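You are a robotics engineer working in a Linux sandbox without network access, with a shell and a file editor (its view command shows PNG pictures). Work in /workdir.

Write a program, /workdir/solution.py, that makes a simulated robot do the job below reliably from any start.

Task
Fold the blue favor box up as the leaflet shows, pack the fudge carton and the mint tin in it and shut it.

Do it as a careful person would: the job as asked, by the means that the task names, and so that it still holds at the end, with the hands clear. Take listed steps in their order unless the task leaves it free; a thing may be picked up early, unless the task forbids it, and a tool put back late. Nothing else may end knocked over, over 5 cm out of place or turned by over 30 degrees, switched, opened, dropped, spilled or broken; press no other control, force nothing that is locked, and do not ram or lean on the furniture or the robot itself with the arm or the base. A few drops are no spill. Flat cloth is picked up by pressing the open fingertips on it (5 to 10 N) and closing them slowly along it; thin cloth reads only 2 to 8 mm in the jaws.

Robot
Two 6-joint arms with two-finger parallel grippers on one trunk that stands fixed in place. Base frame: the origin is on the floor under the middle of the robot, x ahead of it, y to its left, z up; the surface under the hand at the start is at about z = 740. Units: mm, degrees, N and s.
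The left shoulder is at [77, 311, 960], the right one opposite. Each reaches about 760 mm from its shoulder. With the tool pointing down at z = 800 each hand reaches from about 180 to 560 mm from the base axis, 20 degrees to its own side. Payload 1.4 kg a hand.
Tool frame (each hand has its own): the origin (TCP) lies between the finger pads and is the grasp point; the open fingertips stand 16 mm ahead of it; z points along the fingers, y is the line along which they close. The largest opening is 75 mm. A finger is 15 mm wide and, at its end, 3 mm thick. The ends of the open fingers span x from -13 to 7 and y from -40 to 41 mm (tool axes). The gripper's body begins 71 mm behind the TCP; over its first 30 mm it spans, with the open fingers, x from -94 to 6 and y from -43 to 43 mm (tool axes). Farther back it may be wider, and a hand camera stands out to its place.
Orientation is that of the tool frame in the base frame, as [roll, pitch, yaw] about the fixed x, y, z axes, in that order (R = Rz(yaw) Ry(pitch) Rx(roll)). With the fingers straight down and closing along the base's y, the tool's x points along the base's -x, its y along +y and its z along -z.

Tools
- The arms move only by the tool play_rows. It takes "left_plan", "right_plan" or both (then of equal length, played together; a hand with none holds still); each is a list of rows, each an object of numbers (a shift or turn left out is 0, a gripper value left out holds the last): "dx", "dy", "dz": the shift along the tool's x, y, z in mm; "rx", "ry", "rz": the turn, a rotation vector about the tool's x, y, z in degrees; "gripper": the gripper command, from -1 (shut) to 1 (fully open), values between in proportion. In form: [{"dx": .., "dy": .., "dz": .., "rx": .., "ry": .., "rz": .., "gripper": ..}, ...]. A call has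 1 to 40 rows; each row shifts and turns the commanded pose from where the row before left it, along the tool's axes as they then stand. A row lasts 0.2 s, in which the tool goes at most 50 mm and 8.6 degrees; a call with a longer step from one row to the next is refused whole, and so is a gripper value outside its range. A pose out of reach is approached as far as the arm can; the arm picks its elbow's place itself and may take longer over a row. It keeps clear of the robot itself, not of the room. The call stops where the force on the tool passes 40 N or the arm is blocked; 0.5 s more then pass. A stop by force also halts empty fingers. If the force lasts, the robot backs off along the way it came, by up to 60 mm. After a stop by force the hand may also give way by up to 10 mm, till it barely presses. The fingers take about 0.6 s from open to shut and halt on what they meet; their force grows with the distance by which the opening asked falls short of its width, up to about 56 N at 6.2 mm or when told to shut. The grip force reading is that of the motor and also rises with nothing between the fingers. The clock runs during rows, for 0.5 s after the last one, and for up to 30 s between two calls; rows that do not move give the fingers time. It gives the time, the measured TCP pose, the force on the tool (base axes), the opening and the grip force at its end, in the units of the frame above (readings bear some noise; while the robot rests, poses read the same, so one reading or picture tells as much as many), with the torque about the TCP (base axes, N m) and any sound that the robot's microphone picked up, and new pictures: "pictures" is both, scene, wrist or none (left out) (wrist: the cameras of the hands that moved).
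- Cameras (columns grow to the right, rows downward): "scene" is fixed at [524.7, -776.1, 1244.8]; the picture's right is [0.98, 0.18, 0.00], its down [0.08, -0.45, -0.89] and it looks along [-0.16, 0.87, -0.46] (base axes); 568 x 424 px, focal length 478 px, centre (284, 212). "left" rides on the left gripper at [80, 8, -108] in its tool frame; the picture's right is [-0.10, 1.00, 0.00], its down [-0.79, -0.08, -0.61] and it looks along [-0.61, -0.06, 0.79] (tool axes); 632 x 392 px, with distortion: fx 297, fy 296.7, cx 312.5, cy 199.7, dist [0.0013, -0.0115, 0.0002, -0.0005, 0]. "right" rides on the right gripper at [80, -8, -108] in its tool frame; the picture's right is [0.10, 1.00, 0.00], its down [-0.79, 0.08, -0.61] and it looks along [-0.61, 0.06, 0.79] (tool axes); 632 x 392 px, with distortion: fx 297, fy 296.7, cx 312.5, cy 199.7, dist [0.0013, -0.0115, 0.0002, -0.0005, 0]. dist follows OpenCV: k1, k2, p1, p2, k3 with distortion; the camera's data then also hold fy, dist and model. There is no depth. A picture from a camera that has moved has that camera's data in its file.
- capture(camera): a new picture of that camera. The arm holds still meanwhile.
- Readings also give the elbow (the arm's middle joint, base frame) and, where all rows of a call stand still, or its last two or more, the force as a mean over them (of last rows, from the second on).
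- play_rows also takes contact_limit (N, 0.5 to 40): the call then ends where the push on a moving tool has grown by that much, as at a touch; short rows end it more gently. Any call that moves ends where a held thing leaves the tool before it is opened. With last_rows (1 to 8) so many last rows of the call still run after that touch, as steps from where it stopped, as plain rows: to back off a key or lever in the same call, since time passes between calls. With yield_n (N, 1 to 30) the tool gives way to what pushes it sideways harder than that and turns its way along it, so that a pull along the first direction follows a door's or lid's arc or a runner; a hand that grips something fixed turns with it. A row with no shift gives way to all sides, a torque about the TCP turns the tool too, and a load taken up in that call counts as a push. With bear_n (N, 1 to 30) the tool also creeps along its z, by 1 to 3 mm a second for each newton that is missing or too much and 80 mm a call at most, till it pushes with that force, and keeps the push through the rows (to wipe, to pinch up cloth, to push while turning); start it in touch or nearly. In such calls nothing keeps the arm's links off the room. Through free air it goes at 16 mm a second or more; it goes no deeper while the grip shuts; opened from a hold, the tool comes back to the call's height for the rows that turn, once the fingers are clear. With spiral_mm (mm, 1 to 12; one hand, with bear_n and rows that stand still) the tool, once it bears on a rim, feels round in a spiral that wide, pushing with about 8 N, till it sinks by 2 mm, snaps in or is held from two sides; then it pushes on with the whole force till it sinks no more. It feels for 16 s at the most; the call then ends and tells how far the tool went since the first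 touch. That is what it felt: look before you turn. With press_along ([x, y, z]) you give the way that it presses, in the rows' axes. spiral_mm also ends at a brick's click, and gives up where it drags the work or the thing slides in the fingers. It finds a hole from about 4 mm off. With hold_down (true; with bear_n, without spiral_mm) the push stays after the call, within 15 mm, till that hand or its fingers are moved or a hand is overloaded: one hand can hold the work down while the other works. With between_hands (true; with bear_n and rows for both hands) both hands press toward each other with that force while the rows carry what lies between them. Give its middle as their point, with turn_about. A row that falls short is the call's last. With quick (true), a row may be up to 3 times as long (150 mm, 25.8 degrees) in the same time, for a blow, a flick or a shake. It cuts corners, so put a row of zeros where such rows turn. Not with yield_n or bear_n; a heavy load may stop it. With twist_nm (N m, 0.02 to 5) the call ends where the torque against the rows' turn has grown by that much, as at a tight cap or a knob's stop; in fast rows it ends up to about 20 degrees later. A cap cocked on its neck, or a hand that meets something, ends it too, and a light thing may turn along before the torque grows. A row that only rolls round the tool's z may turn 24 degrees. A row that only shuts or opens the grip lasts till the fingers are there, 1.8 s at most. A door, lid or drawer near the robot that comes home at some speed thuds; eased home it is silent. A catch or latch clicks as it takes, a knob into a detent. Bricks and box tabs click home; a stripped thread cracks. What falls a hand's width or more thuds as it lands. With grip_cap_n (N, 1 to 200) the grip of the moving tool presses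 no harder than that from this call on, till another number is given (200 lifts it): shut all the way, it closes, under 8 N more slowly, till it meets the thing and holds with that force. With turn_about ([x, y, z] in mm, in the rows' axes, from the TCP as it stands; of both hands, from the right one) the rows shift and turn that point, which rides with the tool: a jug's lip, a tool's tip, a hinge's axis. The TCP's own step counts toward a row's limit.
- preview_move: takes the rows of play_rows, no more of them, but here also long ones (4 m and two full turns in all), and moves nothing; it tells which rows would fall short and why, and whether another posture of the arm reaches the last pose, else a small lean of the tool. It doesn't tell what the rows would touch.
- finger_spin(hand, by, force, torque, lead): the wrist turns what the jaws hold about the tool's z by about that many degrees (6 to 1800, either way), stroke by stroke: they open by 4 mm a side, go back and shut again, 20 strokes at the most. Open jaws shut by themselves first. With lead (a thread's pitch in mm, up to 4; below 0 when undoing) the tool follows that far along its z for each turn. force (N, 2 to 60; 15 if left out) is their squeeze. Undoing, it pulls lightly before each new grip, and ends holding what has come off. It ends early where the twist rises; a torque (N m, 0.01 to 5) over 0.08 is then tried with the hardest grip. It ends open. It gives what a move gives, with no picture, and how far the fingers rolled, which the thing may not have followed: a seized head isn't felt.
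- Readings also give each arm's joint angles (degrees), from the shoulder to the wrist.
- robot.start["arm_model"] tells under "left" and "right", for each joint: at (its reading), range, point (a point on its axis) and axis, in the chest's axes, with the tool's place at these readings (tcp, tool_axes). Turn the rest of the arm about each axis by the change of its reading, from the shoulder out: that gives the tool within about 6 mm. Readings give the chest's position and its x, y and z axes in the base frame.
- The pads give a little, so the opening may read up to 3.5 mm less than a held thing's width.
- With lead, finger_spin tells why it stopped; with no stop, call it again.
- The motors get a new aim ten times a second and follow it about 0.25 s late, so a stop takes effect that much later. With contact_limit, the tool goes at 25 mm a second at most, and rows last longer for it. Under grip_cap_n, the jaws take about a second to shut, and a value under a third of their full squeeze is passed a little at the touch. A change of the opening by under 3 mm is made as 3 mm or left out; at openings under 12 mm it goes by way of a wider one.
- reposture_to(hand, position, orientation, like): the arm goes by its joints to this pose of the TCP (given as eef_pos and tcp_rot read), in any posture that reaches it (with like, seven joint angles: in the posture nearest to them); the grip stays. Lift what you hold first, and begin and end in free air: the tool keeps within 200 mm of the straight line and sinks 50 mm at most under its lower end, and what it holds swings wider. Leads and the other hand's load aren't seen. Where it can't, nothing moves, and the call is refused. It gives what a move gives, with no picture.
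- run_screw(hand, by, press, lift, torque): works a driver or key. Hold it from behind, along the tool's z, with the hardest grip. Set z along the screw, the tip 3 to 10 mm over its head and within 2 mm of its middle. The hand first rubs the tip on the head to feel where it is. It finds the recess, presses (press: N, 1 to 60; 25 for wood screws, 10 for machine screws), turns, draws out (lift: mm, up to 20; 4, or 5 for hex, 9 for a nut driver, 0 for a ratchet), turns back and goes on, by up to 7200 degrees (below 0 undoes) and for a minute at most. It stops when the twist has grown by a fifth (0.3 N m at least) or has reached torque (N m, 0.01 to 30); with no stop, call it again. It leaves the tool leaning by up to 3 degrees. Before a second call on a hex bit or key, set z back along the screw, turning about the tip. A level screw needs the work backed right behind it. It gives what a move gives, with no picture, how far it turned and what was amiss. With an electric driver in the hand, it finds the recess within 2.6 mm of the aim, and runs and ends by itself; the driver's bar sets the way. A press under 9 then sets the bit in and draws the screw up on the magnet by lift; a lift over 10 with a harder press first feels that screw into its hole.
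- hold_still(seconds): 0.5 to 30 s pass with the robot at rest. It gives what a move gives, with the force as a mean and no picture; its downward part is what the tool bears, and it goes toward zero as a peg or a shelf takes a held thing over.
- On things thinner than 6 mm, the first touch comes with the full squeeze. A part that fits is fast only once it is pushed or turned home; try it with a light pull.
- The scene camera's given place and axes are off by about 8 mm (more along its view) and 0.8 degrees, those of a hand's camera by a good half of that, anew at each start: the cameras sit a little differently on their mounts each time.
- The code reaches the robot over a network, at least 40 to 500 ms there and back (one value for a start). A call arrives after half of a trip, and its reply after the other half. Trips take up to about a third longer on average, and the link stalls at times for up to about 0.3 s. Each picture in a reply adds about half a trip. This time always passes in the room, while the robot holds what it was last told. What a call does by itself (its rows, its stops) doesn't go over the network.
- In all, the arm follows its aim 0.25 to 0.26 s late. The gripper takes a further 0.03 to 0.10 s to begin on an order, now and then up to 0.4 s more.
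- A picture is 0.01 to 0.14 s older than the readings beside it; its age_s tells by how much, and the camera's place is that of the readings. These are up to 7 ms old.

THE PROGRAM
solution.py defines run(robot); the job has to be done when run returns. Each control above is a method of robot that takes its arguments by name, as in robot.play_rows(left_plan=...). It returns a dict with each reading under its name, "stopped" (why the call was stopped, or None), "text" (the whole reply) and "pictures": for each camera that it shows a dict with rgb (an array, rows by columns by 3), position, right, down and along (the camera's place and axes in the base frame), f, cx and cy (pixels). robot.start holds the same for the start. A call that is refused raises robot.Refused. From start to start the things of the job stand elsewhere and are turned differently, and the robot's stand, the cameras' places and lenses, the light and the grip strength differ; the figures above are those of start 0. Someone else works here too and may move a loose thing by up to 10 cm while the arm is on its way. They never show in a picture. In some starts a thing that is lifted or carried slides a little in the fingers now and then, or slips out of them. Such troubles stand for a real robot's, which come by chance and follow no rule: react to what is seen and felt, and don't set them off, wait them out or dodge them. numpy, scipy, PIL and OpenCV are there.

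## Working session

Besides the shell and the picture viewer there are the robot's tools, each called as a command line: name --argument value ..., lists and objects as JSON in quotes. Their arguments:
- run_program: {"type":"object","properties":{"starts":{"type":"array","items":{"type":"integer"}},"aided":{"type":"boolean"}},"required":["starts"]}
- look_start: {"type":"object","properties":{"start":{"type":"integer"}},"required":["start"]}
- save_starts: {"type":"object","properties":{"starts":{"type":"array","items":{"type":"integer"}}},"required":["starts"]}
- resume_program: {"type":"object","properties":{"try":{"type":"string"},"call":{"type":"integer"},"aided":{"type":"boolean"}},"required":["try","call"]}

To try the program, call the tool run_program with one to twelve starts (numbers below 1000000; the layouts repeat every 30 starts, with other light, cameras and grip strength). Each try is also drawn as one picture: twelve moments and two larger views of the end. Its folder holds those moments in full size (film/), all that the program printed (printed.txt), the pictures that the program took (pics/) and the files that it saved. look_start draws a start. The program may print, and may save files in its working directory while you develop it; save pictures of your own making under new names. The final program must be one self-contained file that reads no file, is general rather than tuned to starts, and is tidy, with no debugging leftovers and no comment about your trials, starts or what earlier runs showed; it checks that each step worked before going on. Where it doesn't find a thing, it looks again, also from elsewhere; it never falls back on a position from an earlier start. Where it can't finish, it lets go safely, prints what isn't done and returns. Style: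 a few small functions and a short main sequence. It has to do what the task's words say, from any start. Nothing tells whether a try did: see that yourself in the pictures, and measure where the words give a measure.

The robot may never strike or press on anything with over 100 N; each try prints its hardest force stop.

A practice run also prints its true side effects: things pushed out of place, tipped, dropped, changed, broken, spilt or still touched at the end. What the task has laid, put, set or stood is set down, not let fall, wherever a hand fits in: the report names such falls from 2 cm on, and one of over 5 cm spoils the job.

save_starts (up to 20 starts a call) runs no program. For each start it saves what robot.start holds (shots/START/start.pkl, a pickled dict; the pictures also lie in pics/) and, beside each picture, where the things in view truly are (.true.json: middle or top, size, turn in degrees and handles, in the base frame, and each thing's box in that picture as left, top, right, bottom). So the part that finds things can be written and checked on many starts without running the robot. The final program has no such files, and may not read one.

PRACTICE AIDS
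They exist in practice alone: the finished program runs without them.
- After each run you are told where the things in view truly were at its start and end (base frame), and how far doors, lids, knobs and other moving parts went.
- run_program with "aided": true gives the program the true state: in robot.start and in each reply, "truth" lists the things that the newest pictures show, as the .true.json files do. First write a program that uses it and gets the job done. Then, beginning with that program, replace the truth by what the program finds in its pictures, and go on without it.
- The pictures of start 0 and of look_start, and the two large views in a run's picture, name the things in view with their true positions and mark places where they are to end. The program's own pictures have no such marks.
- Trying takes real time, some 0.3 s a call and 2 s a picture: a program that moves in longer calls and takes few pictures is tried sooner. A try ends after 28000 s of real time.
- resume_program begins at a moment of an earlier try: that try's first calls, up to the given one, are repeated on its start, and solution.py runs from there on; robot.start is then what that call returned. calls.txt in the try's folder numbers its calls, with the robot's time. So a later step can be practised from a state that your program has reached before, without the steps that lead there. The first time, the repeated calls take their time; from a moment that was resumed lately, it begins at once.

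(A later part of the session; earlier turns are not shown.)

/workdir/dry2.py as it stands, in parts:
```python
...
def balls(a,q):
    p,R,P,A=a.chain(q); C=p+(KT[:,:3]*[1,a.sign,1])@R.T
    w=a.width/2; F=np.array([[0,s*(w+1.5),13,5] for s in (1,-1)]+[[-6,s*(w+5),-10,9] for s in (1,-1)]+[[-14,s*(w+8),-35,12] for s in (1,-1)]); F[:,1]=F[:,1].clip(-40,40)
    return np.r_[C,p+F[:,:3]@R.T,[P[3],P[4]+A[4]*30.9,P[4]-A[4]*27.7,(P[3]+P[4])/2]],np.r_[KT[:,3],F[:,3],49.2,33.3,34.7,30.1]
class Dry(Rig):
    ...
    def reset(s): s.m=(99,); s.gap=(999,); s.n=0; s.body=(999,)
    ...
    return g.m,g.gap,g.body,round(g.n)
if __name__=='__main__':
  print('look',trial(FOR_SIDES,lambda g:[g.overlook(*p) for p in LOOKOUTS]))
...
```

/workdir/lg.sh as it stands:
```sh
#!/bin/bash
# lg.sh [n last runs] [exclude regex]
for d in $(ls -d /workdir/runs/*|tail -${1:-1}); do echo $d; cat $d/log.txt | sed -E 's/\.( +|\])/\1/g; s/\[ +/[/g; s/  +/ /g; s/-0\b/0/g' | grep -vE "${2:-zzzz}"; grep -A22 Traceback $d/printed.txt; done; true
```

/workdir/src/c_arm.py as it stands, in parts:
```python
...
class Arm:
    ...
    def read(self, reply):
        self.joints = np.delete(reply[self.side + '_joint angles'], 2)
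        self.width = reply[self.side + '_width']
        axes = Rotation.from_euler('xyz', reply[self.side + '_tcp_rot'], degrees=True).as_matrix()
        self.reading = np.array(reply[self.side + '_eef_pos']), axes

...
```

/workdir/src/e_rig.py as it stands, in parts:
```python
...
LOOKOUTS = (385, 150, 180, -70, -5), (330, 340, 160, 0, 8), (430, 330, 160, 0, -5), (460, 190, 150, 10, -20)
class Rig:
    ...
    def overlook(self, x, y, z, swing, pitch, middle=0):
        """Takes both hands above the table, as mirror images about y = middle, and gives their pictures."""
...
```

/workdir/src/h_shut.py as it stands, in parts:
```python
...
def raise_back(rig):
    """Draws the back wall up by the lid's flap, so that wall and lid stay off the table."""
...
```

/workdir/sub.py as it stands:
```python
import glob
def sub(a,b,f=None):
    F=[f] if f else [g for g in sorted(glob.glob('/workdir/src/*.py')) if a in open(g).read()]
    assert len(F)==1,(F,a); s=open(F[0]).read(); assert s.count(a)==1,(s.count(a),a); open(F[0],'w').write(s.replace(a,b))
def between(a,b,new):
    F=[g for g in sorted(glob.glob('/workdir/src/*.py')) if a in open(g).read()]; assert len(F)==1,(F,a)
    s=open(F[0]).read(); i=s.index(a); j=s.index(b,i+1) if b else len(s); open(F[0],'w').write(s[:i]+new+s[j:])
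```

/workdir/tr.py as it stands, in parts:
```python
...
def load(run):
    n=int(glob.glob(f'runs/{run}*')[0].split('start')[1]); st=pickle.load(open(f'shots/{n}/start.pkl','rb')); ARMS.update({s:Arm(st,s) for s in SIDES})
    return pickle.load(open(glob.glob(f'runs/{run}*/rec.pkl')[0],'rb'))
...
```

```bash
cd /workdir && ./lg.sh 1 "hold rl ok 0.[789]" | sed -E 's/ (wt|iw)=[0-9-]+\/[0-9]+//g'
```

```text
/workdir/runs/082_start22
== 13 fold the lid flap call 376 t 0
 #378 step lr ok 0.86 [474 7 0] err [-8 4 0] lf=2/0 1s
 #381 carry l ok 0.83 [473 5 0] err [-9 2 0] 0s
 #390 bring lr ok 0.68 [389 21 63] err [-9 2 0] 1s
 #393 carry l ok 0.70 [389 21 62] err [-9 2 -1] 0s
 #402 bring lr ok 0.91 [339 30 100] err [-9 2 0] 1s
 #404 hold lr ok 0.79 [338 30 100] err [-10 2 0] 1s
 #408 meet r ok 0.83 [340 28 100] err [-8 1 0] 0s
 411 lift:16 r[-5 -39 2] d[-5 10 -6] w57 fw=90 wt=85 iw=94 lf=5 ls=91 lfe=90 lbe=88 llw=96 rs=91 rfe=90 rbe=88 rlw=92
 412 lift:16 r[-5 -37 9] d[-5 -3 -9] w57 lf=15
 413 lift:16 r[-4 -31 22] d[-4 -5 -6] w57 lf=35
 #417 meet r ok 0.64 [340 30 100] err [-8 3 0] 0s
 420 lift:16 r[-4 -38 4] d[-4 9 -3] w56 lf=25
 421 lift:16 r[-4 -35 11] d[-4 -3 -3] w57 lf=34
 422 lift:16 r[-4 -26 21] d[-4 -2 -2] w56 lf=53
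 423 lift:16 r[-4 -16 27] d[-4 -3 -1] w56 lf=70
 424 lift:16 r[-4 -13 28] d[-4 -3 -1] w56 lf=74
 425 overbend:9 r[-3 1 25] d[-3 5 -1] w45 lf=92
 426 overbend:11 r[-3 6 25] d[-3 6 -1] w45 lf=102
 428 overbend:19 r[-1 -46 85] d[-1 -2 -5] w44 lf=61
 #431 step lr ok 0.86 [339 28 100] err [-8 1 0] lf=62/61 1s
== 14 fold the back wall call 431 t 1029
 #433 step lr ok 0.85 [339 28 100] err [-8 1 0] bw=0/0 2s
 #435 hold lr ok 0.82 [338 30 100] err [-9 3 0] 1s
 438 raise_back:9 r[-2 -187 62] d[-2 -1 -6] w60 ls=89
 #439 raise_back r ok 0.76 [340 27 100] err [-13 1 2] lf=65/61 ls=85/89 0s
 441 raise_back:10 r[0 -170 15] d[0 0 -2] w60
 443 raise_back:15 r[1 -132 104] d[1 3 -5] w2 bw=26 lid=10 lf=59
 444 raise_back:15 r[4 -72 153] d[4 5 -4] w2 bw=54 lf=47
 ! right hand out of reach, approached as far as the arm can: row 5 (row 5: the arm would meet the other arm; short by 9.0 mm and 1.0 degrees)
 TROUBLE #445 a hand could not follow its path ['step:1220', 'raise_back:1109', '_move:1283', 'move:585']
 ! left hand out of reach, approached as far as the arm can: row 1 (row 1: the arm would meet the other arm; short by 13.0 mm and 2.0 degrees)
 #453 step lr ok 0.76 [346 82 91] err [-10 2 0] bw=29/29 2s
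== 15 pack the mint tin call 453 t 1074
 TROUBLE #463 the mint tin is not in the right hand ['<lambda>:1242', 'pack:1124', 'pick:751']
 482 set_down:3 r[436 -343 809] d[2 0 -3] w49 bw=29 lid=0 lf=58
 483 set_down:3 r[309 -72 814] d[-3 -1 -1] w49 lf=61
 484 set_down:3 r[314 80 812] d[2 1 -3] w49
 486 set_down:5 r[309 75 750] d[-2 -4 -5] w49 bw=27
 487 set_down:6 r[310 74 741] d[-2 -5 -6] w49
 489 set_down:8 r[314 77 848] d[2 -1 -2] w60
 TROUBLE #497 the mint tin is not to be seen ['<lambda>:1242', 'pack:1120']
END call 503 t 1175.2 pics 24
```

View /workdir/runs/082_start22/film.png

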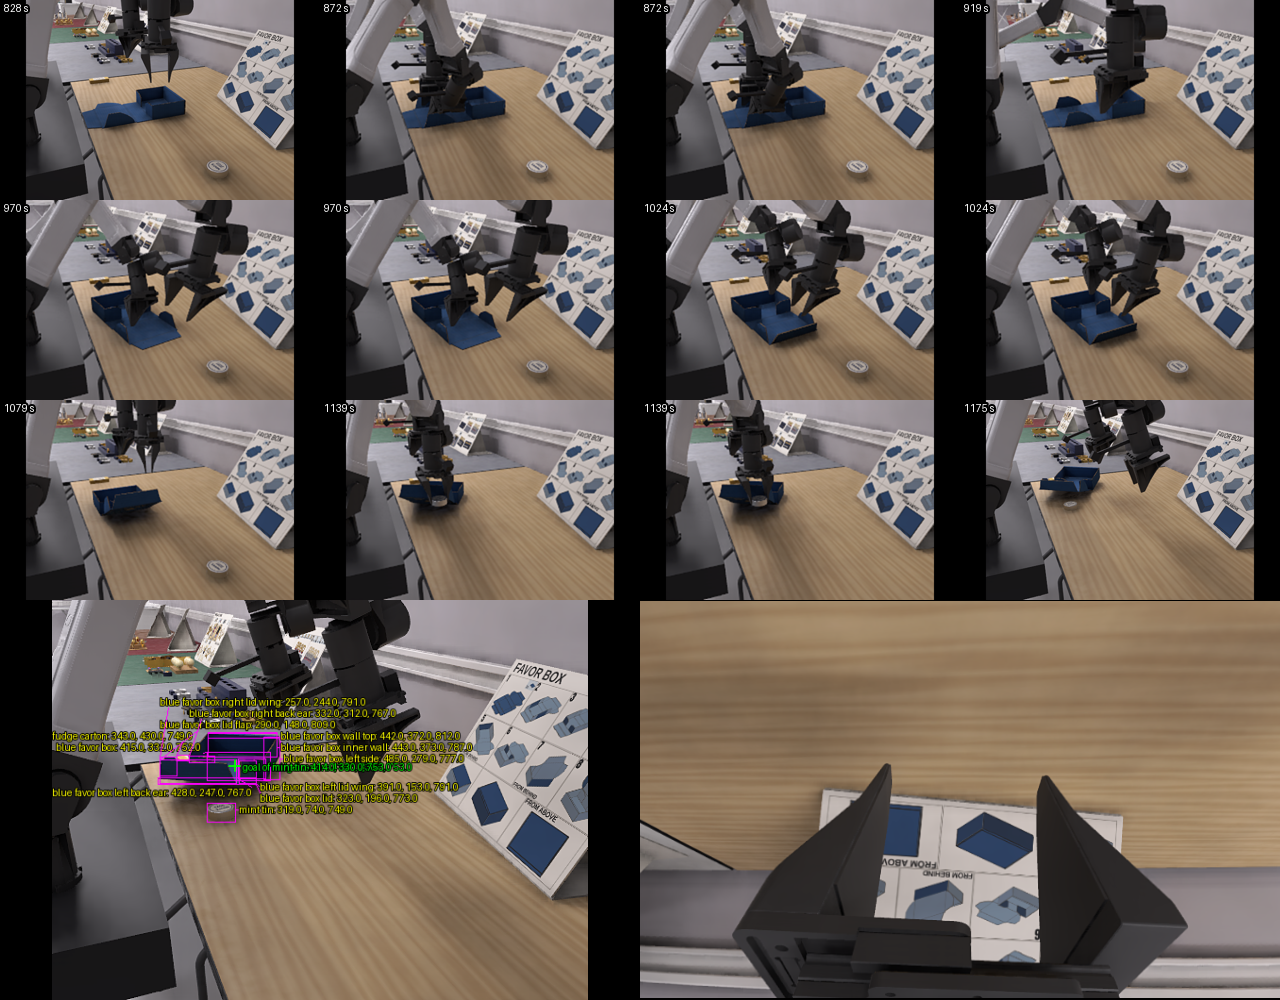

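```bash
cd /workdir && ls runs/082*/pics | grep png | tail -22 | tr '\n' ' '; tail -75 runs/082*/calls.txt | head -30 | tr '\n' ';'
```

```text
519_left.png 519_right.png 522_left.png 522_right.png 524_left.png 524_right.png 527_right.png 538_left.png 538_right.png 540_left.png 540_right.png 542_left.png 542_right.png 545_right.png 559_left.png 559_right.png 561_left.png 561_right.png 563_left.png 563_right.png 565_left.png 565_right.png 429 1024.1 s play_rows;430 1027.8 s play_rows;431 1028.8 s play_rows;432 1031.6 s play_rows;433 1032.7 s play_rows;434 1039.0 s play_rows;435 1040.0 s play_rows;436 1042.5 s play_rows;437 1045.0 s play_rows;438 1047.5 s play_rows;439 1048.5 s play_rows;440 1051.4 s play_rows;441 1052.6 s play_rows;442 1054.4 s play_rows;443 1057.4 s play_rows;444 1060.5 s play_rows;445 1062.3 s play_rows;446 1063.7 s play_rows;447 1065.1 s play_rows;448 1066.2 s play_rows;449 1067.7 s play_rows;450 1068.8 s reposture_to;451 1069.9 s reposture_to;452 1073.1 s play_rows;453 1074.2 s play_rows;454 1078.5 s play_rows;455 1079.6 s play_rows;456 1083.5 s play_rows;457 1084.5 s play_rows;458 1086.5 s play_rows;
```

```bash
cd /workdir && python3 - <<'EOF'
from sub import *
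sub("(P[3]+P[4])/2]],np.r_[KT[:,3],F[:,3],49.2,33.3,34.7,30.1]","(P[3]+P[4])/2],np.linspace(P[2],P[3],8)[:-1]],np.r_[KT[:,3],F[:,3],49.2,33.3,34.7,30.1,[35]*7]",'dry2.py')
exec(open('dry2.py').read().split("if __name__")[0])
m=pickle.load(open('runs/082_start22/mark_14.pkl','rb'))
g=Dry(np.array([340,27,100.]))
for a,d in zip(g.arms,m[2]): a.errors=d['errors']
g.overlook(*LOOKOUTS[0]); g.reset(); 
pl=g.play
def play(t,**k):
    g.gap=(999,); pl(t,**k); print(g.gap,g.m,g.right.goal.point)
g.play=play; raise_back(g)
EOF
```

```text
(81, 'play:10', 5, 5) (18, 'left', 4, 'play:10') [ 370. -142.  860.]
(123, 'play:10', 6, 11) (18, 'left', 4, 'play:10') [ 370. -142.  860.]
(128, 'play:10', 6, 9) (18, 'left', 4, 'play:10') [ 370. -142.  860.]
(188, 'play:10', 6, 9) (18, 'left', 4, 'play:10') [ 383. -216.  808.]
(215, 'play:10', 6, 11) (18, 'left', 4, 'play:10') [ 380. -200.  758.]
(215, 'play:10', 6, 11) (18, 'left', 4, 'play:10') [ 380. -200.  758.]
(235, 'play:10', 6, 6) (18, 'left', 4, 'play:10') [ 380. -200.  758.]
(194, 'play:10', 15, 6) (18, 'left', 4, 'play:10') [ 374. -166.  849.]
(106, 'play:10', 23, 17) (18, 'left', 4, 'play:10') [ 364. -110.  898.]
(21, 'play:10', 22, 17) (18, 'left', 4, 'play:10') [355. -55. 917.]
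(56, 'play:10', 22, 17) (18, 'left', 4, 'play:10') [ 371. -151.  867.]
(171, 'play:10', 15, 13) (18, 'left', 4, 'play:10') [ 370. -144.  904.]
(184, 'play:10', 15, 11) (18, 'left', 4, 'play:10') [ 373. -162.  940.]
(183, 'play:10', 6, 9) (18, 'left', 4, 'play:10') [ 373. -162.  940.]
```

```bash
cd /workdir; ls; wc -l src/*.py; cat src/a_base.py src/b_card.py src/c_arm.py
```

```text
body.py
build.sh
cal0.py
cal1.py
core.py
cov.py
d1.py
d2.py
d3.py
d4.py
d5.py
dev.py
dev0.py
dry.py
dry2.py
fit0.py
kc.py
kin.py
lg.sh
lib0.py
lib1.py
lib2.py
mk.sh
mont.py
pics
runs
shots
solution.py
src
start0
steps.py
sub.py
t.py
t10.py
t11.py
t2.py
t3.py
t4.py
t5.py
t6.py
t7.py
t8.py
t9.py
tf.py
tf2.py
tm.py
tm2.py
tr.py
ts.py
tsc.py
v
   65 src/a_base.py
   90 src/b_card.py
  139 src/c_arm.py
  238 src/d_sight.py
  137 src/e_rig.py
  184 src/f_prep.py
  229 src/g_fold.py
  110 src/h_shut.py
   54 src/i_main.py
 1246 total
"""Folds the blue favor box, packs the fudge carton and the mint tin in it and shuts it.

Units are mm, degrees and N. The card is followed with the hand cameras, whose pictures also
calibrate the arms. Folded card springs back, so each crease is bent well past its angle and held.
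"""
import re
from collections import Counter, namedtuple
from contextlib import suppress

import cv2
import numpy as np
from scipy.ndimage import binary_fill_holes, map_coordinates
from scipy.spatial.transform import Rotation

X, Y, Z = np.eye(3)
ZERO = np.zeros(3)
DOWN = np.diag([-1., 1, -1])  # the tool's axes with the fingers straight down
TIP = np.array([0, 0, 16.])  # between the fingertips, in tool axes
TABLE = 740.
SIDES = {'left': 1, 'right': -1}


class Failed(Exception):
    """A step did not go as it should."""


# ---------------------------------------------------------------- geometry

def cos(angle):
    return np.cos(np.radians(angle))


def sin(angle):
    return np.sin(np.radians(angle))


def wrap(angle, period=360):
    return (angle + period / 2) % period - period / 2


def heading(vector):
    return np.degrees(np.arctan2(vector[1], vector[0]))


def unit(vectors):
    return vectors / (np.linalg.norm(vectors, axis=-1, keepdims=True) + 1e-12)


def rot(axis, angle):
    x, y, z = axis
    cross = np.array([[0, -z, y], [z, 0, -x], [-y, x, 0]])
    return np.eye(3) + sin(angle) * cross + (1 - cos(angle)) * cross @ cross


def turned(vector):
    return rot(unit(vector), np.linalg.norm(vector))


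def rotvec(matrix):
    return Rotation.from_matrix(matrix).as_rotvec(degrees=True)


def between(start, end, count):
    return np.linspace(start, end, count + 1)[1:]


# ---------------------------------------------------------------- the card

def across(u0, u1, v0, v1=None):
    return [(u0, -v0), (u1, -(v1 or v0)), (u1, v1 or v0), (u0, v0)]


# Each panel's parent and outline on the flat blank: u runs from the base's middle toward the front
# wall, v along that wall. The edge from the last corner to the first is the panel's hinge.
OUTLINES = {
    'base': (None, across(-61.5, 61.5, 86.5)),
    'front wall': ('base', across(61.5, 112.75, 86.5)),
    'wall top': ('front wall', across(112.75, 119.6, 83)),
    'inner wall': ('wall top', across(119.6, 168, 82.5)),
    'back wall': ('base', across(-61.5, -112.5, 86)),
    'lid': ('back wall', across(-112.5, -225.6, 82)),
    'lid flap': ('lid', across(-225.6, -270, 79, 66)),
    **{f'{side} {name}': (parent.format(side), [(u, -sign * v) for u, v in corners])
       for side, sign in SIDES.items() for name, parent, corners in (
           ('side', 'base', [(-58, 86.5), (-58, 137.8), (58, 137.8), (58, 86.5)]),
           ('front ear', '{} side', [(58, 88.5), (118, 88.5), (118, 126), (100, 136), (58, 136)]),
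           ('back ear', '{} side', [(-58, 88.5), (-116, 88.5), (-116, 126), (-98, 136), (-58, 136)]),
           ('lid wing', 'lid', [(-115, 82), (-126, 100), (-145, 116), (-168, 126.5), (-203, 126.5), (-219, 82)]),
           ('tab', 'inner wall', [(160, 32), (171, 32), (171, 65), (160, 65)]))}}
NAMES = list(OUTLINES)


class Card:
    """The blank as hinged slabs, 3 mm thick, with sample points on their rims and faces."""

    def __init__(self):
        self.planes = np.tile([0, 0, 1, 1.5], (len(NAMES), 8, 1))
        self.planes[:, 1, 2] = -1
        self.corners = [np.c_[corners, np.zeros(len(corners))] for _, corners in OUTLINES.values()]
        edges = []
        for i, ends in enumerate(self.corners):
            for k, (a, b) in enumerate(zip(np.roll(ends, 1, 0), ends), 2):
                out = unit(np.cross(b - a, Z))
                out *= np.sign(out @ (a - ends.mean(0)))
                self.planes[i, k] = *out, out @ a
                edges.append((i, k, a, b, out))
        self.hinges = [(a, np.cross(Z, out)) for _, k, a, _, out in edges if k == 2]
        self.blue, rims = np.ones((len(NAMES), 8), bool), []
        for i, k, a, b, out in edges:
            self.blue[i, k] = self.covers((a + b) / 2 + out).any()  # cut edges show the brown core
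            slit = not self.blue[i, k] and self.covers((a + b) / 2 + 4 * out).any()
            count = 0 if slit else int(np.linalg.norm(b - a) / 7)
            rims += [(i, *(a + (b - a) * (j + .5) / count + z * Z), *unit(b - a))
                     for j in range(count) for z in (-1.5, 1.5)]
        self.rims = np.array(rims)
        self.faces = np.array([(i, u, v, 0.) for u in range(-262, 172, 14) for v in range(-132, 133, 22)
                               for i in np.flatnonzero(self.covers([u, v, 0], 4))])

    def carried(self, name):
        """The numbers of a panel and of all that hang on it."""
        return sum((self.carried(child) for child in NAMES if OUTLINES[child][0] == name), [NAMES.index(name)])

    def covers(self, point, margin=0):
        return (self.planes[..., :3] @ point + margin * (self.planes[..., 2] == 0) <= self.planes[..., 3]).all(1)

    def places(self, pose, angles):
        """Every panel's turn and shift, for the box's x, y and heading and its hinge angles."""
        turns, shifts = [rot(Z, pose[2])], [np.array([pose[0], pose[1], TABLE + 1.5])]
        for name, (point, axis), angle in list(zip(NAMES, self.hinges, angles))[1:]:
            parent = NAMES.index(OUTLINES[name][0])
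            turns.append(turns[parent] @ rot(axis, angle))
            shifts.append(shifts[parent] + (turns[parent] - turns[-1]) @ point)
        return np.array(turns), np.array(shifts)

    @staticmethod
    def put(samples, places):
        panel = samples[:, 0].astype(int)
        return np.einsum('nij,nj->ni', places[0][panel], samples[:, 1:4]) + places[1][panel]

    def cast(self, eye, rays, places):
        """How far each ray goes to the card, and whether it meets blue there."""
        normals = self.planes[..., :3] @ places[0].transpose(0, 2, 1)
        room = self.planes[..., 3] - np.einsum('pkj,pj->pk', normals, eye - places[1])
        slope = (rays @ normals.reshape(-1, 3).T).reshape(len(rays), *room.shape) + 1e-12
        reach = room / slope
        entries = np.where(slope < 0, reach, 0)
        depth = entries.max(2)
        depth[(depth >= np.where(slope > 0, reach, np.inf).min(2))] = np.inf
        ray, panel = np.arange(len(rays)), depth.argmin(1)
        depth = depth[ray, panel]
        return depth, self.blue[panel, entries[ray, panel].argmax(1)] & np.isfinite(depth)


CARD = Card()


# ---------------------------------------------------------------- the arms

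# A waypoint: a point of the tool, the tool's axes, the force to push with, the jaws' opening.
Way = namedtuple('Way', 'point axes force opening', defaults=(ZERO, None))


class Arm:
    """One arm's kinematics. Its commands lead the soft joints by their friction and their give."""
    STIFFNESS = np.radians([80, 80, 80, 10, 10, 10])  # N m per degree
    FRICTION = np.array([.35, 1.5, .9, 1.5, 1.2, .8])  # degrees by which each joint trails
    SAG = np.array([0, 0, .1, -.5, 0, 0])
    BACKLASH = np.array([.15, .06, .03, .08, .08, .06])

    def __init__(self, start, side):
        model, joints = start['arm_model'][side], [0, 1, 3, 4, 5, 6]
        chest, chest_axes = np.array(start['chest position']), np.array(start['chest axes'])
        self.side, self.sign = side, SIDES[side]
        self.home, self.range = np.array(model['at'])[joints], np.array(model['range'])[joints]
        self.pivots = np.array(model['point'])[joints] @ chest_axes + chest
        self.axes = unit(np.array(model['axis'])[joints] @ chest_axes)
        self.tcp = np.array(model['tcp']) @ chest_axes + chest
        self.tool = Rotation.from_matrix((np.array(model['tool_axes']) @ chest_axes).T).as_matrix()
        self.errors, self.lag, self.way = np.zeros(12), np.zeros((2, 6)), np.zeros(6)
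        self.point, self.opening = TIP, 75
        rgb = start['pictures'][side]['rgb'].astype(float)
        wood = rgb[(rgb[..., 0] > 1.15 * rgb[..., 2]) & (rgb[..., 0] > 70)]
        self.gains = [165, 140, 105] / np.median(wood, 0)  # the table gives the camera's white balance
        self.read(start)
        self.restart()

    def read(self, reply):
        self.joints = np.delete(reply[self.side + '_joint angles'], 2)
        self.width = reply[self.side + '_width']
        axes = Rotation.from_euler('xyz', reply[self.side + '_tcp_rot'], degrees=True).as_matrix()
        self.reading = np.array(reply[self.side + '_eef_pos']), axes

    def restart(self):
        """Takes up the commands from where the arm is, as the robot does after a stop."""
        self.sent, self.goal = self.reading, Way(*self.pose())
        self.wanted, self.anchor, self.command = (self.joints.copy() for _ in range(3))

    def chain(self, joints, errors=np.zeros(12)):
        """The TCP, the tool's axes and each joint's pivot and axis, given the joints' and the foot's errors."""
        turn, pivots, axes = turned(errors[9:]), [], []
        shift = errors[6:9] + self.pivots[0] - turn @ self.pivots[0]
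        for pivot, axis, angle in zip(self.pivots, self.axes, joints + errors[:6] - self.home):
            pivots.append(turn @ pivot + shift)
            axes.append(turn @ axis)
            turn = turn @ rot(axis, angle)
            shift = pivots[-1] - turn @ pivot
        return turn @ self.tcp + shift, turn @ self.tool, np.array(pivots), np.array(axes)

    def pose(self):
        tcp, tool = self.chain(self.joints - self.BACKLASH * self.way, self.errors)[:2]
        return tcp + tool @ self.point, tool

    def use(self, point):
        """Waypoints refer to this point of the tool from now on."""
        self.goal = self.goal._replace(point=self.goal.point + self.goal.axes @ (point - self.point))
        self.point = np.array(point, float)

    def solve(self, way, joints):
        """The joint readings nearest to these that reach the waypoint, and the miss."""
        low, high = self.range[:, 0] + [5, 5, 12, 4, 4, 3], self.range[:, 1] - 4
        for _ in range(40):
            tcp, tool, pivots, axes = self.chain(joints - self.BACKLASH * self.way, self.errors)
            miss = np.r_[(way.point - way.axes @ self.point - tcp) / 200, np.radians(rotvec(way.axes @ tool.T))]
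            if np.linalg.norm(miss) < 2e-4:
                break
            jacobian = np.c_[np.cross(axes, tcp - pivots) / 200, axes].T
            step = jacobian.T @ np.linalg.solve(jacobian @ jacobian.T + 1e-3 * np.eye(6), miss)
            joints = np.clip(joints + np.degrees(step) / max(1, 2 * np.abs(step).max()), low, high)
        return joints, 200 * np.linalg.norm(miss)

    def margin(self, way):
        """How many degrees the joints keep from their limits at a waypoint."""
        bearing = heading(way.point - self.pivots[0])
        roll = np.clip(self.sign * wrap(heading(-way.axes[:, 0]) - bearing), -110, 110)
        joints, miss = self.solve(way, np.array([-self.sign * bearing, 45, 80, 60, 90, roll]))
        return min(*(joints - self.range[:, 0]), *(self.range[:, 1] - joints), joints[2] - 20) - miss

    def eased(self, way):
        """The waypoint, with the fingers leaning outward if it is hard to reach."""
        axis = unit(np.cross(way.point - self.pivots[0], Z))
        leaning = (way._replace(axes=rot(axis, lean) @ way.axes) for lean in range(0, 21, 4))
        return next((way for way in leaning if self.margin(way) > 10), way)

    def lead(self):
        friction = self.FRICTION.copy()
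        friction[1] = .35 + .0037 * np.hypot(*(self.goal.point - self.pivots[0])[:2])
        return self.SAG + friction * self.way + np.where(self.way > 0, self.lag[1], self.lag[0])

    def count(self, way, speed, turn):
        """The number of rows to a waypoint."""
        return int(np.ceil(max(1, np.linalg.norm(way.point - self.goal.point) / speed,
                               np.linalg.norm(rotvec(self.goal.axes.T @ way.axes)) / turn,
                               np.linalg.norm(way.force - self.goal.force) / 3)))

    def advance(self, way, share):
        """Takes the goal a share of the way on; gives the joint command and the opening."""
        point, axes, force, _ = self.goal
        self.goal = Way(point + (way.point - point) * share, axes @ turned(rotvec(axes.T @ way.axes) * share),
                        force + (way.force - force) * share)
        self.wanted, miss = self.solve(self.goal, self.wanted)
        if miss > 8:
            raise Failed(f'the {self.side} hand cannot reach {self.goal.point.round()}')
        moved = np.abs(self.wanted - self.anchor) > .12
        self.way[moved], self.anchor[moved] = np.sign(self.wanted - self.anchor)[moved], self.wanted[moved]
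        tcp, tool, pivots, axes = self.chain(self.wanted)
        torques = np.cross(axes, tcp + tool @ self.point - pivots) @ self.goal.force / 1000
        self.command = self.wanted + self.lead() + torques / self.STIFFNESS
        if way.opening is None:
            return self.command, None
        self.opening += (way.opening - self.opening) * share
        return self.command, self.opening

    def nudge(self):
        """Learns from where the joints came to rest in free air, and commands what is missing."""
        miss, before = self.wanted - self.joints, self.lead()
        used = (self.way > 0).astype(int), np.arange(6)
        self.lag[used] = np.clip(self.lag[used] + miss, -self.FRICTION, self.FRICTION)
        short = np.abs(miss) > [.15, .15, .15, .3, .3, .6]
        self.way[short], self.anchor = np.sign(miss[short]), self.wanted.copy()
        self.command = self.command + np.where(short, self.lead() - before, 0)
        return self.command, None

    def rows(self, command, opening):
        """The rows that take the commanded pose to that of these joint angles."""
        point, axes = self.sent
        self.sent = self.chain(np.clip(command, self.range[:, 0] + 1, self.range[:, 1] - 1))[:2]
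        shift, turn = self.sent[0] - point, rotvec(axes.T @ self.sent[1])
        count = int(np.ceil(max(1, np.linalg.norm(shift) / 49, np.linalg.norm(turn) / 8.5)))
        steps = [np.r_[shift @ axes @ turned(turn * i / count), turn] / count for i in range(count)]
        rows = [dict(zip(('dx', 'dy', 'dz', 'rx', 'ry', 'rz'), step.tolist())) for step in steps]
        if opening is not None:
            rows[-1]['gripper'] = float(np.clip(opening / 37.5 - 1, -1, 1))
        return rows
```

```bash
cd /workdir; cat src/d_sight.py src/e_rig.py
```

```text
# ---------------------------------------------------------------- sight

LABELS = {'mint tin': (50, 50, 78), 'fudge carton': (55, 36, 95)}  # length, width, per cent of that rectangle


class View:
    """One picture, with its colours sorted and the camera's place."""

    def __init__(self, picture, arm):
        self.lens, self.arm, self.joints = picture, arm, arm.joints - arm.BACKLASH * arm.way
        self.rgb = cv2.GaussianBlur(np.float32(picture['rgb'] * arm.gains), (0, 0), .7)
        self.contrast = self.rgb[..., 2] - self.rgb[..., 0]
        self.blue = self.contrast / (self.rgb[..., 2] + self.rgb[..., 0] + 30)
        grey = (self.blue < .14) & ((self.blue > -.1) | (self.rgb[..., 0] < 60))
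        grey = cv2.morphologyEx(np.uint8(grey), cv2.MORPH_OPEN, np.ones((7, 7)))
        self.hidden = cv2.dilate(grey, np.ones((7, 7))).astype(np.float32)  # the robot, mostly
        self.cover = np.where(self.blue > .2, 1, self.hidden - 1)
        axes = Rotation.from_matrix(np.array([picture[k] for k in ('right', 'down', 'along')]).T).as_matrix()
        tcp, tool = arm.reading
        self.mount = (picture['position'] - tcp) @ tool, tool.T @ axes

    def aim(self, errors):
        """Places the camera, given the errors of the arm and of the camera's mount."""
        self.tcp, self.tool = self.arm.chain(self.joints, errors[:12])[:2]
        self.eye = self.tcp + self.tool @ (self.mount[0] + errors[12:15])
        self.axes = self.tool @ turned(errors[15:]) @ self.mount[1]

    def project(self, points):
        local, lens = (points - self.eye) @ self.axes, self.lens
        x, y = np.moveaxis(local[..., :2] / np.maximum(local[..., 2:], 1e-3), -1, 0)
        k1, k2, p1, p2, k3 = lens.get('dist', [0] * 5)
        r2 = np.minimum(x * x + y * y, 2.5)
        scale = 1 + r2 * (k1 + r2 * (k2 + r2 * k3))
        x, y = x * scale + 2 * p1 * x * y + p2 * (r2 + 2 * x * x), y * scale + 2 * p2 * x * y + p1 * (r2 + 2 * y * y)
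        return np.stack([lens['f'] * x + lens['cx'], lens.get('fy', lens['f']) * y + lens['cy']], -1)

    @staticmethod
    def sample(image, pixels, outside=0., order=1):
        return map_coordinates(image, [pixels[..., 1], pixels[..., 0]], order=order, cval=outside)

    def overlap(self, places):
        """How many pixels within the card's outline are blue, less those that show the table."""
        mask = np.zeros(self.cover.shape, np.uint8)
        for corners, turn, shift in zip(CARD.corners, *places):
            cv2.fillConvexPoly(mask, np.int32(8 * self.project(corners @ turn.T + shift).clip(-2e3, 2e3)), 1, shift=3)
        return self.cover[mask > 0].sum()

    def edges(self, rims, places, reach):
        """The rim samples at which blue should end in this picture, and where it does so nearby.

        Gives those samples, their pixels, the direction out of the blue and the offset (or nan)."""
        points = CARD.put(rims, places)
        shown = self.sample(self.hidden, self.project(points), 1) == 0
        rims, points = rims[shown], points[shown]
        rays, distance = unit(points - self.eye), np.linalg.norm(points - self.eye, axis=1)
        along = np.einsum('nij,nj->ni', places[0][rims[:, 0].astype(int)], rims[:, 4:])
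        aside = unit(np.cross(rays, along)) * 1.2 / self.lens['f']
        (depth1, blue1), (depth2, blue2) = (CARD.cast(self.eye, rays + k * aside, places) for k in (1, -1))
        shown = (blue1 != blue2) & (CARD.cast(self.eye, rays, places)[0] > distance - 2)
        pixels = self.project(points[shown])
        out = unit(self.project(self.eye + (rays + aside * np.where(blue1, -1, 1)[:, None])[shown]) - pixels)
        steps = np.arange(-reach - 2, reach + 2.1, .5)
        line = pixels[:, None] + steps[:, None] * out[:, None]
        blue, contrast = self.sample(self.blue, line), self.sample(self.contrast, line)
        drop = contrast[:, 2:-6] - contrast[:, 6:-2]
        valid = (blue[:, :-8] > .2) & (blue[:, :-8] - blue[:, 7:-1] > .17) & (drop > 8)
        valid &= self.sample(self.hidden, line[:, 8:], 1) == 0
        best = (valid * drop * np.exp(-(steps[4:-4] / reach) ** 2)).argmax(1)
        weights = np.maximum(drop, 1e-3) ** 4 * (np.abs(np.arange(drop.shape[1]) - best[:, None]) <= 3)
        offsets = np.where(valid.any(1), weights @ steps[4:-4] / weights.sum(1), np.nan)
        return rims[shown], pixels, out, offsets

    def support(self, rims, places, reach):
        """The length of the rims that show in the picture, less that of those that should and don't."""
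        _, pixels, _, offsets = self.edges(rims, places, reach)
        crowd = np.exp(-np.sum((pixels[:, None] - pixels) ** 2, 2) / 128).sum(1)
        return 2.5 * np.sum((np.nan_to_num(np.exp(-2 * (offsets / reach) ** 2)) - .4) / crowd)

    def find(self, name):
        """At how many levels of brightness a thing's printed label shows, and its x, y and heading."""
        grid = np.stack(np.meshgrid(np.arange(150., 720), np.arange(-640, 640), [TABLE + 19]), -1)[:, :, 0]
        pixels, disc = self.project(grid), cv2.getStructuringElement(cv2.MORPH_ELLIPSE, (9, 9))
        white, blue = np.float32(self.sample(self.rgb.min(2), pixels)), self.sample(self.blue, pixels)
        paper, found = cv2.morphologyEx(white, cv2.MORPH_CLOSE, disc), []
        for level in np.geomspace(50, 245, 36):
            pale = cv2.morphologyEx(np.uint8(paper > level), cv2.MORPH_OPEN, disc)
            for contour in cv2.findContours(pale, cv2.RETR_LIST, cv2.CHAIN_APPROX_SIMPLE)[0]:
                middle, size, angle = cv2.minAreaRect(contour)
                shape = max(size) + 1, min(size) + 1, 100 * cv2.contourArea(contour) / (np.prod(size) + 1)
                if np.abs(np.subtract(shape, LABELS[name])) @ [1, 1, .5] < 14:
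                    label, angle = cv2.drawContours(0 * pale, [contour], 0, 1, -1) > 0, angle + 90 * (size[0] < size[1])
                    ends = self.sample(blue, middle + np.outer([-36, 36], [cos(angle), sin(angle)])) - blue[label].mean()
                    if np.mean(white[label] < .88 * paper[label]) > .1 and abs(blue[label].mean()) < .22:
                        found += [(*(grid[0, 0, :2] + middle), angle)] * int(name == 'mint tin' or ends.max() < -.12)
        return max([(0, 0, 0, 0)] + [(sum(np.hypot(x - a, y - b) < 4 for a, b, _ in found), x, y, angle)
                                     for x, y, angle in found])


class Sight:
    """A running estimate of the box's place, its hinge angles and the errors of both arms."""
    POSE, ANGLES = slice(0, 3), slice(3, 3 + len(NAMES))
    # For each arm: the errors of its joints, foot and camera mount, then what the posture adds to the joints'.
    ERRORS = dict(zip(SIDES, ANGLES.stop + np.arange(48).reshape(2, 24)))
    LASTING = [1, 1.2, 1.2, 3, 1.5, 2.5, 10, 3, 3, .5, .8, .1, 5, 4, 6, .4, .4, .4]
    PASSING = [.1, .12, .12, .25, .25, .3]

    def __init__(self):
        spread = np.r_[300, 300, 90, np.ones(len(NAMES)), (self.LASTING + self.PASSING) * 2]
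        self.state, self.covariance = np.zeros(len(spread)), np.diag(spread ** 2)
        self.random = np.random.default_rng(0)

    def __getitem__(self, name):
        return self.state[3 + NAMES.index(name)]

    def __setitem__(self, name, angle):
        self.state[3 + NAMES.index(name)] = angle

    def doubt(self, name):
        return np.sqrt(self.covariance.diagonal()[3 + NAMES.index(name)])

    def forget(self, indices, spread):
        self.covariance[indices], self.covariance[:, indices] = 0, 0
        self.covariance[indices, indices] = np.square(spread)

    def loosen(self, views, moved):
        """Allows for what has changed since the last pictures."""
        self.covariance[self.POSE, self.POSE] += np.diag([moved, moved, moved / 3]) ** 2
        self.forget(np.arange(3, self.ANGLES.stop), np.clip(np.abs(self.state[self.ANGLES]) / 2, .2, 6))
        for view in views:
            passing = self.ERRORS[view.arm.side][18:]
            self.state[passing] = 0
            self.forget(passing, self.PASSING)

    def errors(self, state, arm):
        errors = state[self.ERRORS[arm.side]]
        return np.r_[errors[:6] + errors[18:], errors[6:18]]

    def arrange(self, state, views):
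        for view in views:
            view.aim(self.errors(state, view.arm))
        return CARD.places(state[self.POSE], state[self.ANGLES])

    def search(self, views, around, spread):
        """The state whose place of the box, within a spread, best covers the blue in the pictures."""
        self.arrange(self.state, views)
        u, v, z = CARD.put(CARD.faces, CARD.places(ZERO, self.state[self.ANGLES])).T
        poses = around + self.random.uniform(-1, 1, (20 * spread[0] + 500, 3)) * spread
        for step in (20, 12, 7, 4, 2):
            x, y, turn = poses.T[..., None]
            points = np.stack([x + u * cos(turn) - v * sin(turn), y + u * sin(turn) + v * cos(turn), z + 0 * x], -1)
            scores = sum(view.sample(view.cover, view.project(points), order=0).sum(1) for view in views)
            best = poses[np.argsort(-scores)[:40]]
            poses = np.r_[best, np.repeat(best, 15, 0) + self.random.normal(0, step, (600, 3)) * [1, 1, .4]]
        return np.r_[best[0], self.state[3:]]

    def scan(self, state, views, names):
        """The angles of a chain of hinges that the pictures bear out best; a third one bends as the second."""
        indices, state, free = [3 + NAMES.index(name) for name in names], state.copy(), [0, 1, 1][:len(names)]
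        rims = CARD.rims[np.isin(CARD.rims[:, 0], CARD.carried(names[0]))]

        def score(angles, reach):
            state[indices] = angles[free]
            places = self.arrange(state, views)
            surprise = np.abs(angles[free] - self.state[indices]).sum() / 30
            return sum(view.support(rims, places, reach) + view.overlap(places) / 20 for view in views) - surprise
        grid = np.arange(-50 if 'ear' in names[0] else 0, 112, 6. if names[1:] else 2.)
        tried = [np.array([first, second]) for first in grid for second in (grid if names[1:] else [0])]
        for reach in (9, 6, 4, 3):
            best = sorted(tried, key=lambda angles: -score(angles, reach))[:6]
            tried = best + [angles + self.random.normal(0, reach * .5, 2) for angles in best * 6]
        return best[0][free]

    def settle(self, state, misses, noise):
        """One Gauss-Newton step toward the likeliest state; gives it and its covariance."""
        miss = misses(state)
        slopes = np.array([misses(state + step) - miss for step in np.eye(len(state)) * .01]).T / .01
        weights = 1 / (noise ** 2 + 4 * miss ** 2)
        known = np.linalg.inv(self.covariance)
        covariance = np.linalg.inv(slopes.T * weights @ slopes + known)
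        return state - covariance @ (slopes.T @ (weights * miss) + known @ (state - self.state)), covariance

    def fit(self, state, views, reaches):
        """Draws the model onto the pictures' edges; gives it, its covariance and the share that matches."""
        for reach in reaches:
            places = self.arrange(state, views)
            found = [view.edges(CARD.rims, places, reach) for view in views]
            offsets = np.concatenate([edge[3] for edge in found])

            def misses(trial):
                places = self.arrange(trial, views)
                moves = [np.sum((view.project(CARD.put(rims, places)) - pixels) * out, 1)
                         for view, (rims, pixels, out, _) in zip(views, found)]
                return (np.concatenate(moves) - offsets)[np.isfinite(offsets)]
            state, covariance = self.settle(state, misses, .5 + reach / 2)
        return state, covariance, np.sum(np.abs(offsets) < 1.5) / (len(offsets) + 10)

    def guesses(self, views):
        """States from which to start a fit, in rounds that trust the last estimate less and less."""
        yield [self.state, self.search(views, self.state[self.POSE], (40, 40, 12))]
        yield [self.search(views, (430, 0, turn), (200, 350, 30)) for turn in range(0, 360, 60)]

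    def observe(self, views, moved, folded=()):
        """Updates the estimate from pictures; folded names the hinges whose angles are in doubt."""
        self.loosen(views, moved)
        for guesses in self.guesses(views):
            state = max((self.fit(guess, views, (24, 14, 8, 4)) for guess in guesses), key=lambda fit: fit[2])[0]
            if folded:
                indices = [3 + NAMES.index(name) for name in folded]
                self.state[indices] = state[indices] = self.scan(state, views, list(folded))
                self.forget(indices, 6)
            if np.abs(state - self.state)[self.POSE].max() > 25:
                self.state[self.POSE] = state[self.POSE]
                self.forget([0, 1, 2], [30, 30, 10])
            state, covariance, self.match = self.fit(state, views, (8, 4, 3))
            if self.match > .55:
                self.state, self.covariance = state, covariance
                return True
        return False

    def sight_fingers(self, views):
        """Calibrates a camera's mount by the open fingertips, which stay dark in all of its pictures."""
        view, light = views[0], np.max([view.rgb for view in views], axis=(0, 3))

        def tips(state):
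            self.arrange(state, [view])
            return view.project(view.tcp + np.array([[5.2, -39.6, 15.5], [5.2, 39.6, 15.5]]) @ view.tool.T)
        seen = []
        for left, top in np.round(tips(self.state) - 25).astype(int):
            window = cv2.resize(light[top:top + 60, left:left + 50], None, fx=4, fy=4, interpolation=cv2.INTER_CUBIC)
            dark = window < (np.percentile(window, 5) + np.median(window[:60])) / 2
            labels, stats = cv2.connectedComponentsWithStats(np.uint8(dark))[1:3]
            rows, columns = np.nonzero(labels == 1 + stats[1:, cv2.CC_STAT_AREA].argmax())
            seen.append((left - .4 + columns[rows < rows.min() + 6].mean() / 4, top - .5 + rows.min() / 4))
        state = self.state
        for noise in (20, 5, 1, .4):
            state, covariance = self.settle(state, lambda trial: (tips(trial) - seen).ravel(), noise)
        self.state, self.covariance = state, covariance

# ---------------------------------------------------------------- the robot

# The left hand's x, y, height, heading and pitch for looking over the table.
LOOKOUTS = (385, 150, 180, -70, -5), (330, 340, 160, 0, 8), (430, 330, 160, 0, -5), (460, 190, 150, 10, -20)


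class Rig:
    """Moves both arms through waypoints and keeps the estimate of the box up to date."""

    def __init__(self, robot):
        self.robot, self.sight, self.clicks, self.extra = robot, Sight(), 0, Counter()
        self.left, self.right = self.arms = [Arm(robot.start, side) for side in SIDES]

    def take(self, reply):
        for arm in self.arms:
            arm.read(reply)
        self.clicks += sum(line.count('click') for line in reply['text'].splitlines() if 'heard' in line)
        return reply

    def play(self, ticks, **options):
        """Plays ticks, each of which gives some arms a joint command and an opening."""
        arms, done = {arm for tick in ticks for arm in tick}, 0
        while done < len(ticks):
            plans, origins = {arm: [] for arm in arms}, []
            while done < len(ticks) and len(origins) < 32:
                for arm, order in ticks[done].items():
                    plans[arm] += arm.rows(*order)
                origins += [done] * max(1, max(map(len, plans.values())) - len(origins))
                for rows in plans.values():
                    rows += [{'dx': 0.} for _ in range(len(origins) - len(rows))]
                done += 1
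            reply = self.take(self.robot.play_rows(**{a.side + '_plan': p for a, p in plans.items()}, **options))
            stop = reply['stopped'] or 'out of reach' in reply['text'] and 'a hand could not follow its path'
            if stop and 'left the tool' in stop:  # the caller checks what it holds; the rest is played again
                row = re.search(r'row (\d+)', stop)
                done, arms = origins[min(int(row[1]), len(origins)) - 1 if row else -1], self.arms
                for arm in arms:
                    arm.sent = arm.reading
                    ticks[done][arm] = next((t[arm] for t in ticks[done::-1] if arm in t), (arm.command, None))
            elif stop:
                for arm in self.arms:
                    arm.restart()
                raise Failed(stop)

    def move(self, paths, speed=20, turn=6, rest=1, fix=0):
        """Takes each arm through its waypoints at so many mm and degrees a row; fix trims the end."""
        ticks = []
        for stage in range(max(map(len, paths.values()))):
            ways = {arm: path[stage] for arm, path in paths.items() if stage < len(path)}
            count = max(arm.count(way, speed, turn) for arm, way in ways.items())
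            ticks += [{arm: arm.advance(way, 1 / left) for arm, way in ways.items()} for left in range(count, 0, -1)]
        self.play(ticks + [{} for _ in range(rest)])
        for _ in range(fix):
            self.play([{arm: arm.nudge() for arm in paths}, {}])

    def travel(self, paths, **options):
        paths = {arm: [arm.eased(way) for way in path] for arm, path in paths.items()}
        self.move(paths, **{'speed': 40, 'turn': 8, 'rest': 0, **options})

    def grip(self, arm, opening, **options):
        arm.opening = opening
        self.play([{arm: (arm.command, opening)}, {}, {}], **options)

    def wait(self, seconds):
        self.take(self.robot.hold_still(seconds=seconds))

    def views(self, arms):
        still = {arm.side + '_plan': [{'dx': 0.}] for arm in arms}
        pictures = self.take(self.robot.play_rows(**still, pictures='wrist'))['pictures']
        views = [View(pictures[arm.side], arm) for arm in arms]
        self.sight.arrange(self.sight.state, views)
        return views

    def learn(self, views, moved, folded=()):
        seen = self.sight.observe(views, moved, folded)
        for arm in self.arms:
            arm.errors = self.sight.errors(self.sight.state, arm)[:12]
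        return seen

    def hover(self, paths):
        """Goes near the card and corrects, by a close look, where the hands stand to it."""
        self.travel(paths, rest=1)
        before = self.sight.state[:3].copy()
        if not self.learn(self.views(list(paths)), 2) or np.abs(self.sight.state[:3] - before).max() > 12:
            raise Failed('the box is not where it was')

    def withdraw(self, arms, height=110):
        """Stops pushing, draws the fingers back along their length and lifts them."""
        paths = {}
        for arm in arms:
            point, axes = arm.goal[:2]
            back = point - axes[:, 2] * np.clip(TABLE + height - point[2], 0, 50)
            top = arm.eased(Way(np.r_[back[:2], max(back[2], TABLE + height)], axes))
            paths[arm] = [Way(point, axes), Way(back, axes), top]
        self.move(paths, speed=15, rest=0)

    def make_room(self, arm):
        """Parks the other hand."""
        self.travel({other: [Way(np.array([300, other.sign * 330, TABLE + 150]), DOWN)]
                     for other in self.arms if other is not arm})

    def overlook(self, x, y, z, swing, pitch, middle=0):
        """Takes both hands above the table, as mirror images about y = middle, and gives their pictures."""
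        for arm in self.arms:
            arm.use(TIP)
        self.travel({arm: [Way(np.array([x, middle + arm.sign * y, TABLE + z]),
                               rot(Z, arm.sign * swing) @ rot(Y, pitch) @ DOWN)]
                     for arm in self.arms}, rest=1)
        return self.views(self.arms)

    def survey(self, folded=()):
        """Finds the box's place and the named hinges' angles from above."""
        first = [*folded, 'base'][0]
        faces = CARD.faces[np.isin(CARD.faces[:, 0], CARD.carried(first))]
        middle = CARD.put(faces, self.sight.arrange(self.sight.state, []))[:, 1].mean().clip(-130, 130)
        for place in (*LOOKOUTS[0], middle), *LOOKOUTS:
            if self.learn(self.overlook(*place), 15, folded) and self.sight.doubt(first) < 3.5:
                return
        raise Failed('the box is not to be seen')

    def recover(self):
        """Lets go, backs away and gives both arms a known commanded pose again."""
        for arm in self.arms:
            arm.restart()
            self.grip(arm, min(arm.width + 12, 75), grip_cap_n=200)
        for arm in self.arms:
            with suppress(Failed):
                self.withdraw([arm])
        for arm in self.arms:
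            point, axes = arm.reading
            angles = Rotation.from_matrix(axes).as_euler('xyz', degrees=True)
            with suppress(self.robot.Refused):
                self.take(self.robot.reposture_to(hand=arm.side, position=point.tolist(), orientation=angles.tolist(),
                                                  like=np.insert(arm.joints, 2, 0).tolist()))
            arm.restart()
            arm.sent = point, axes
```

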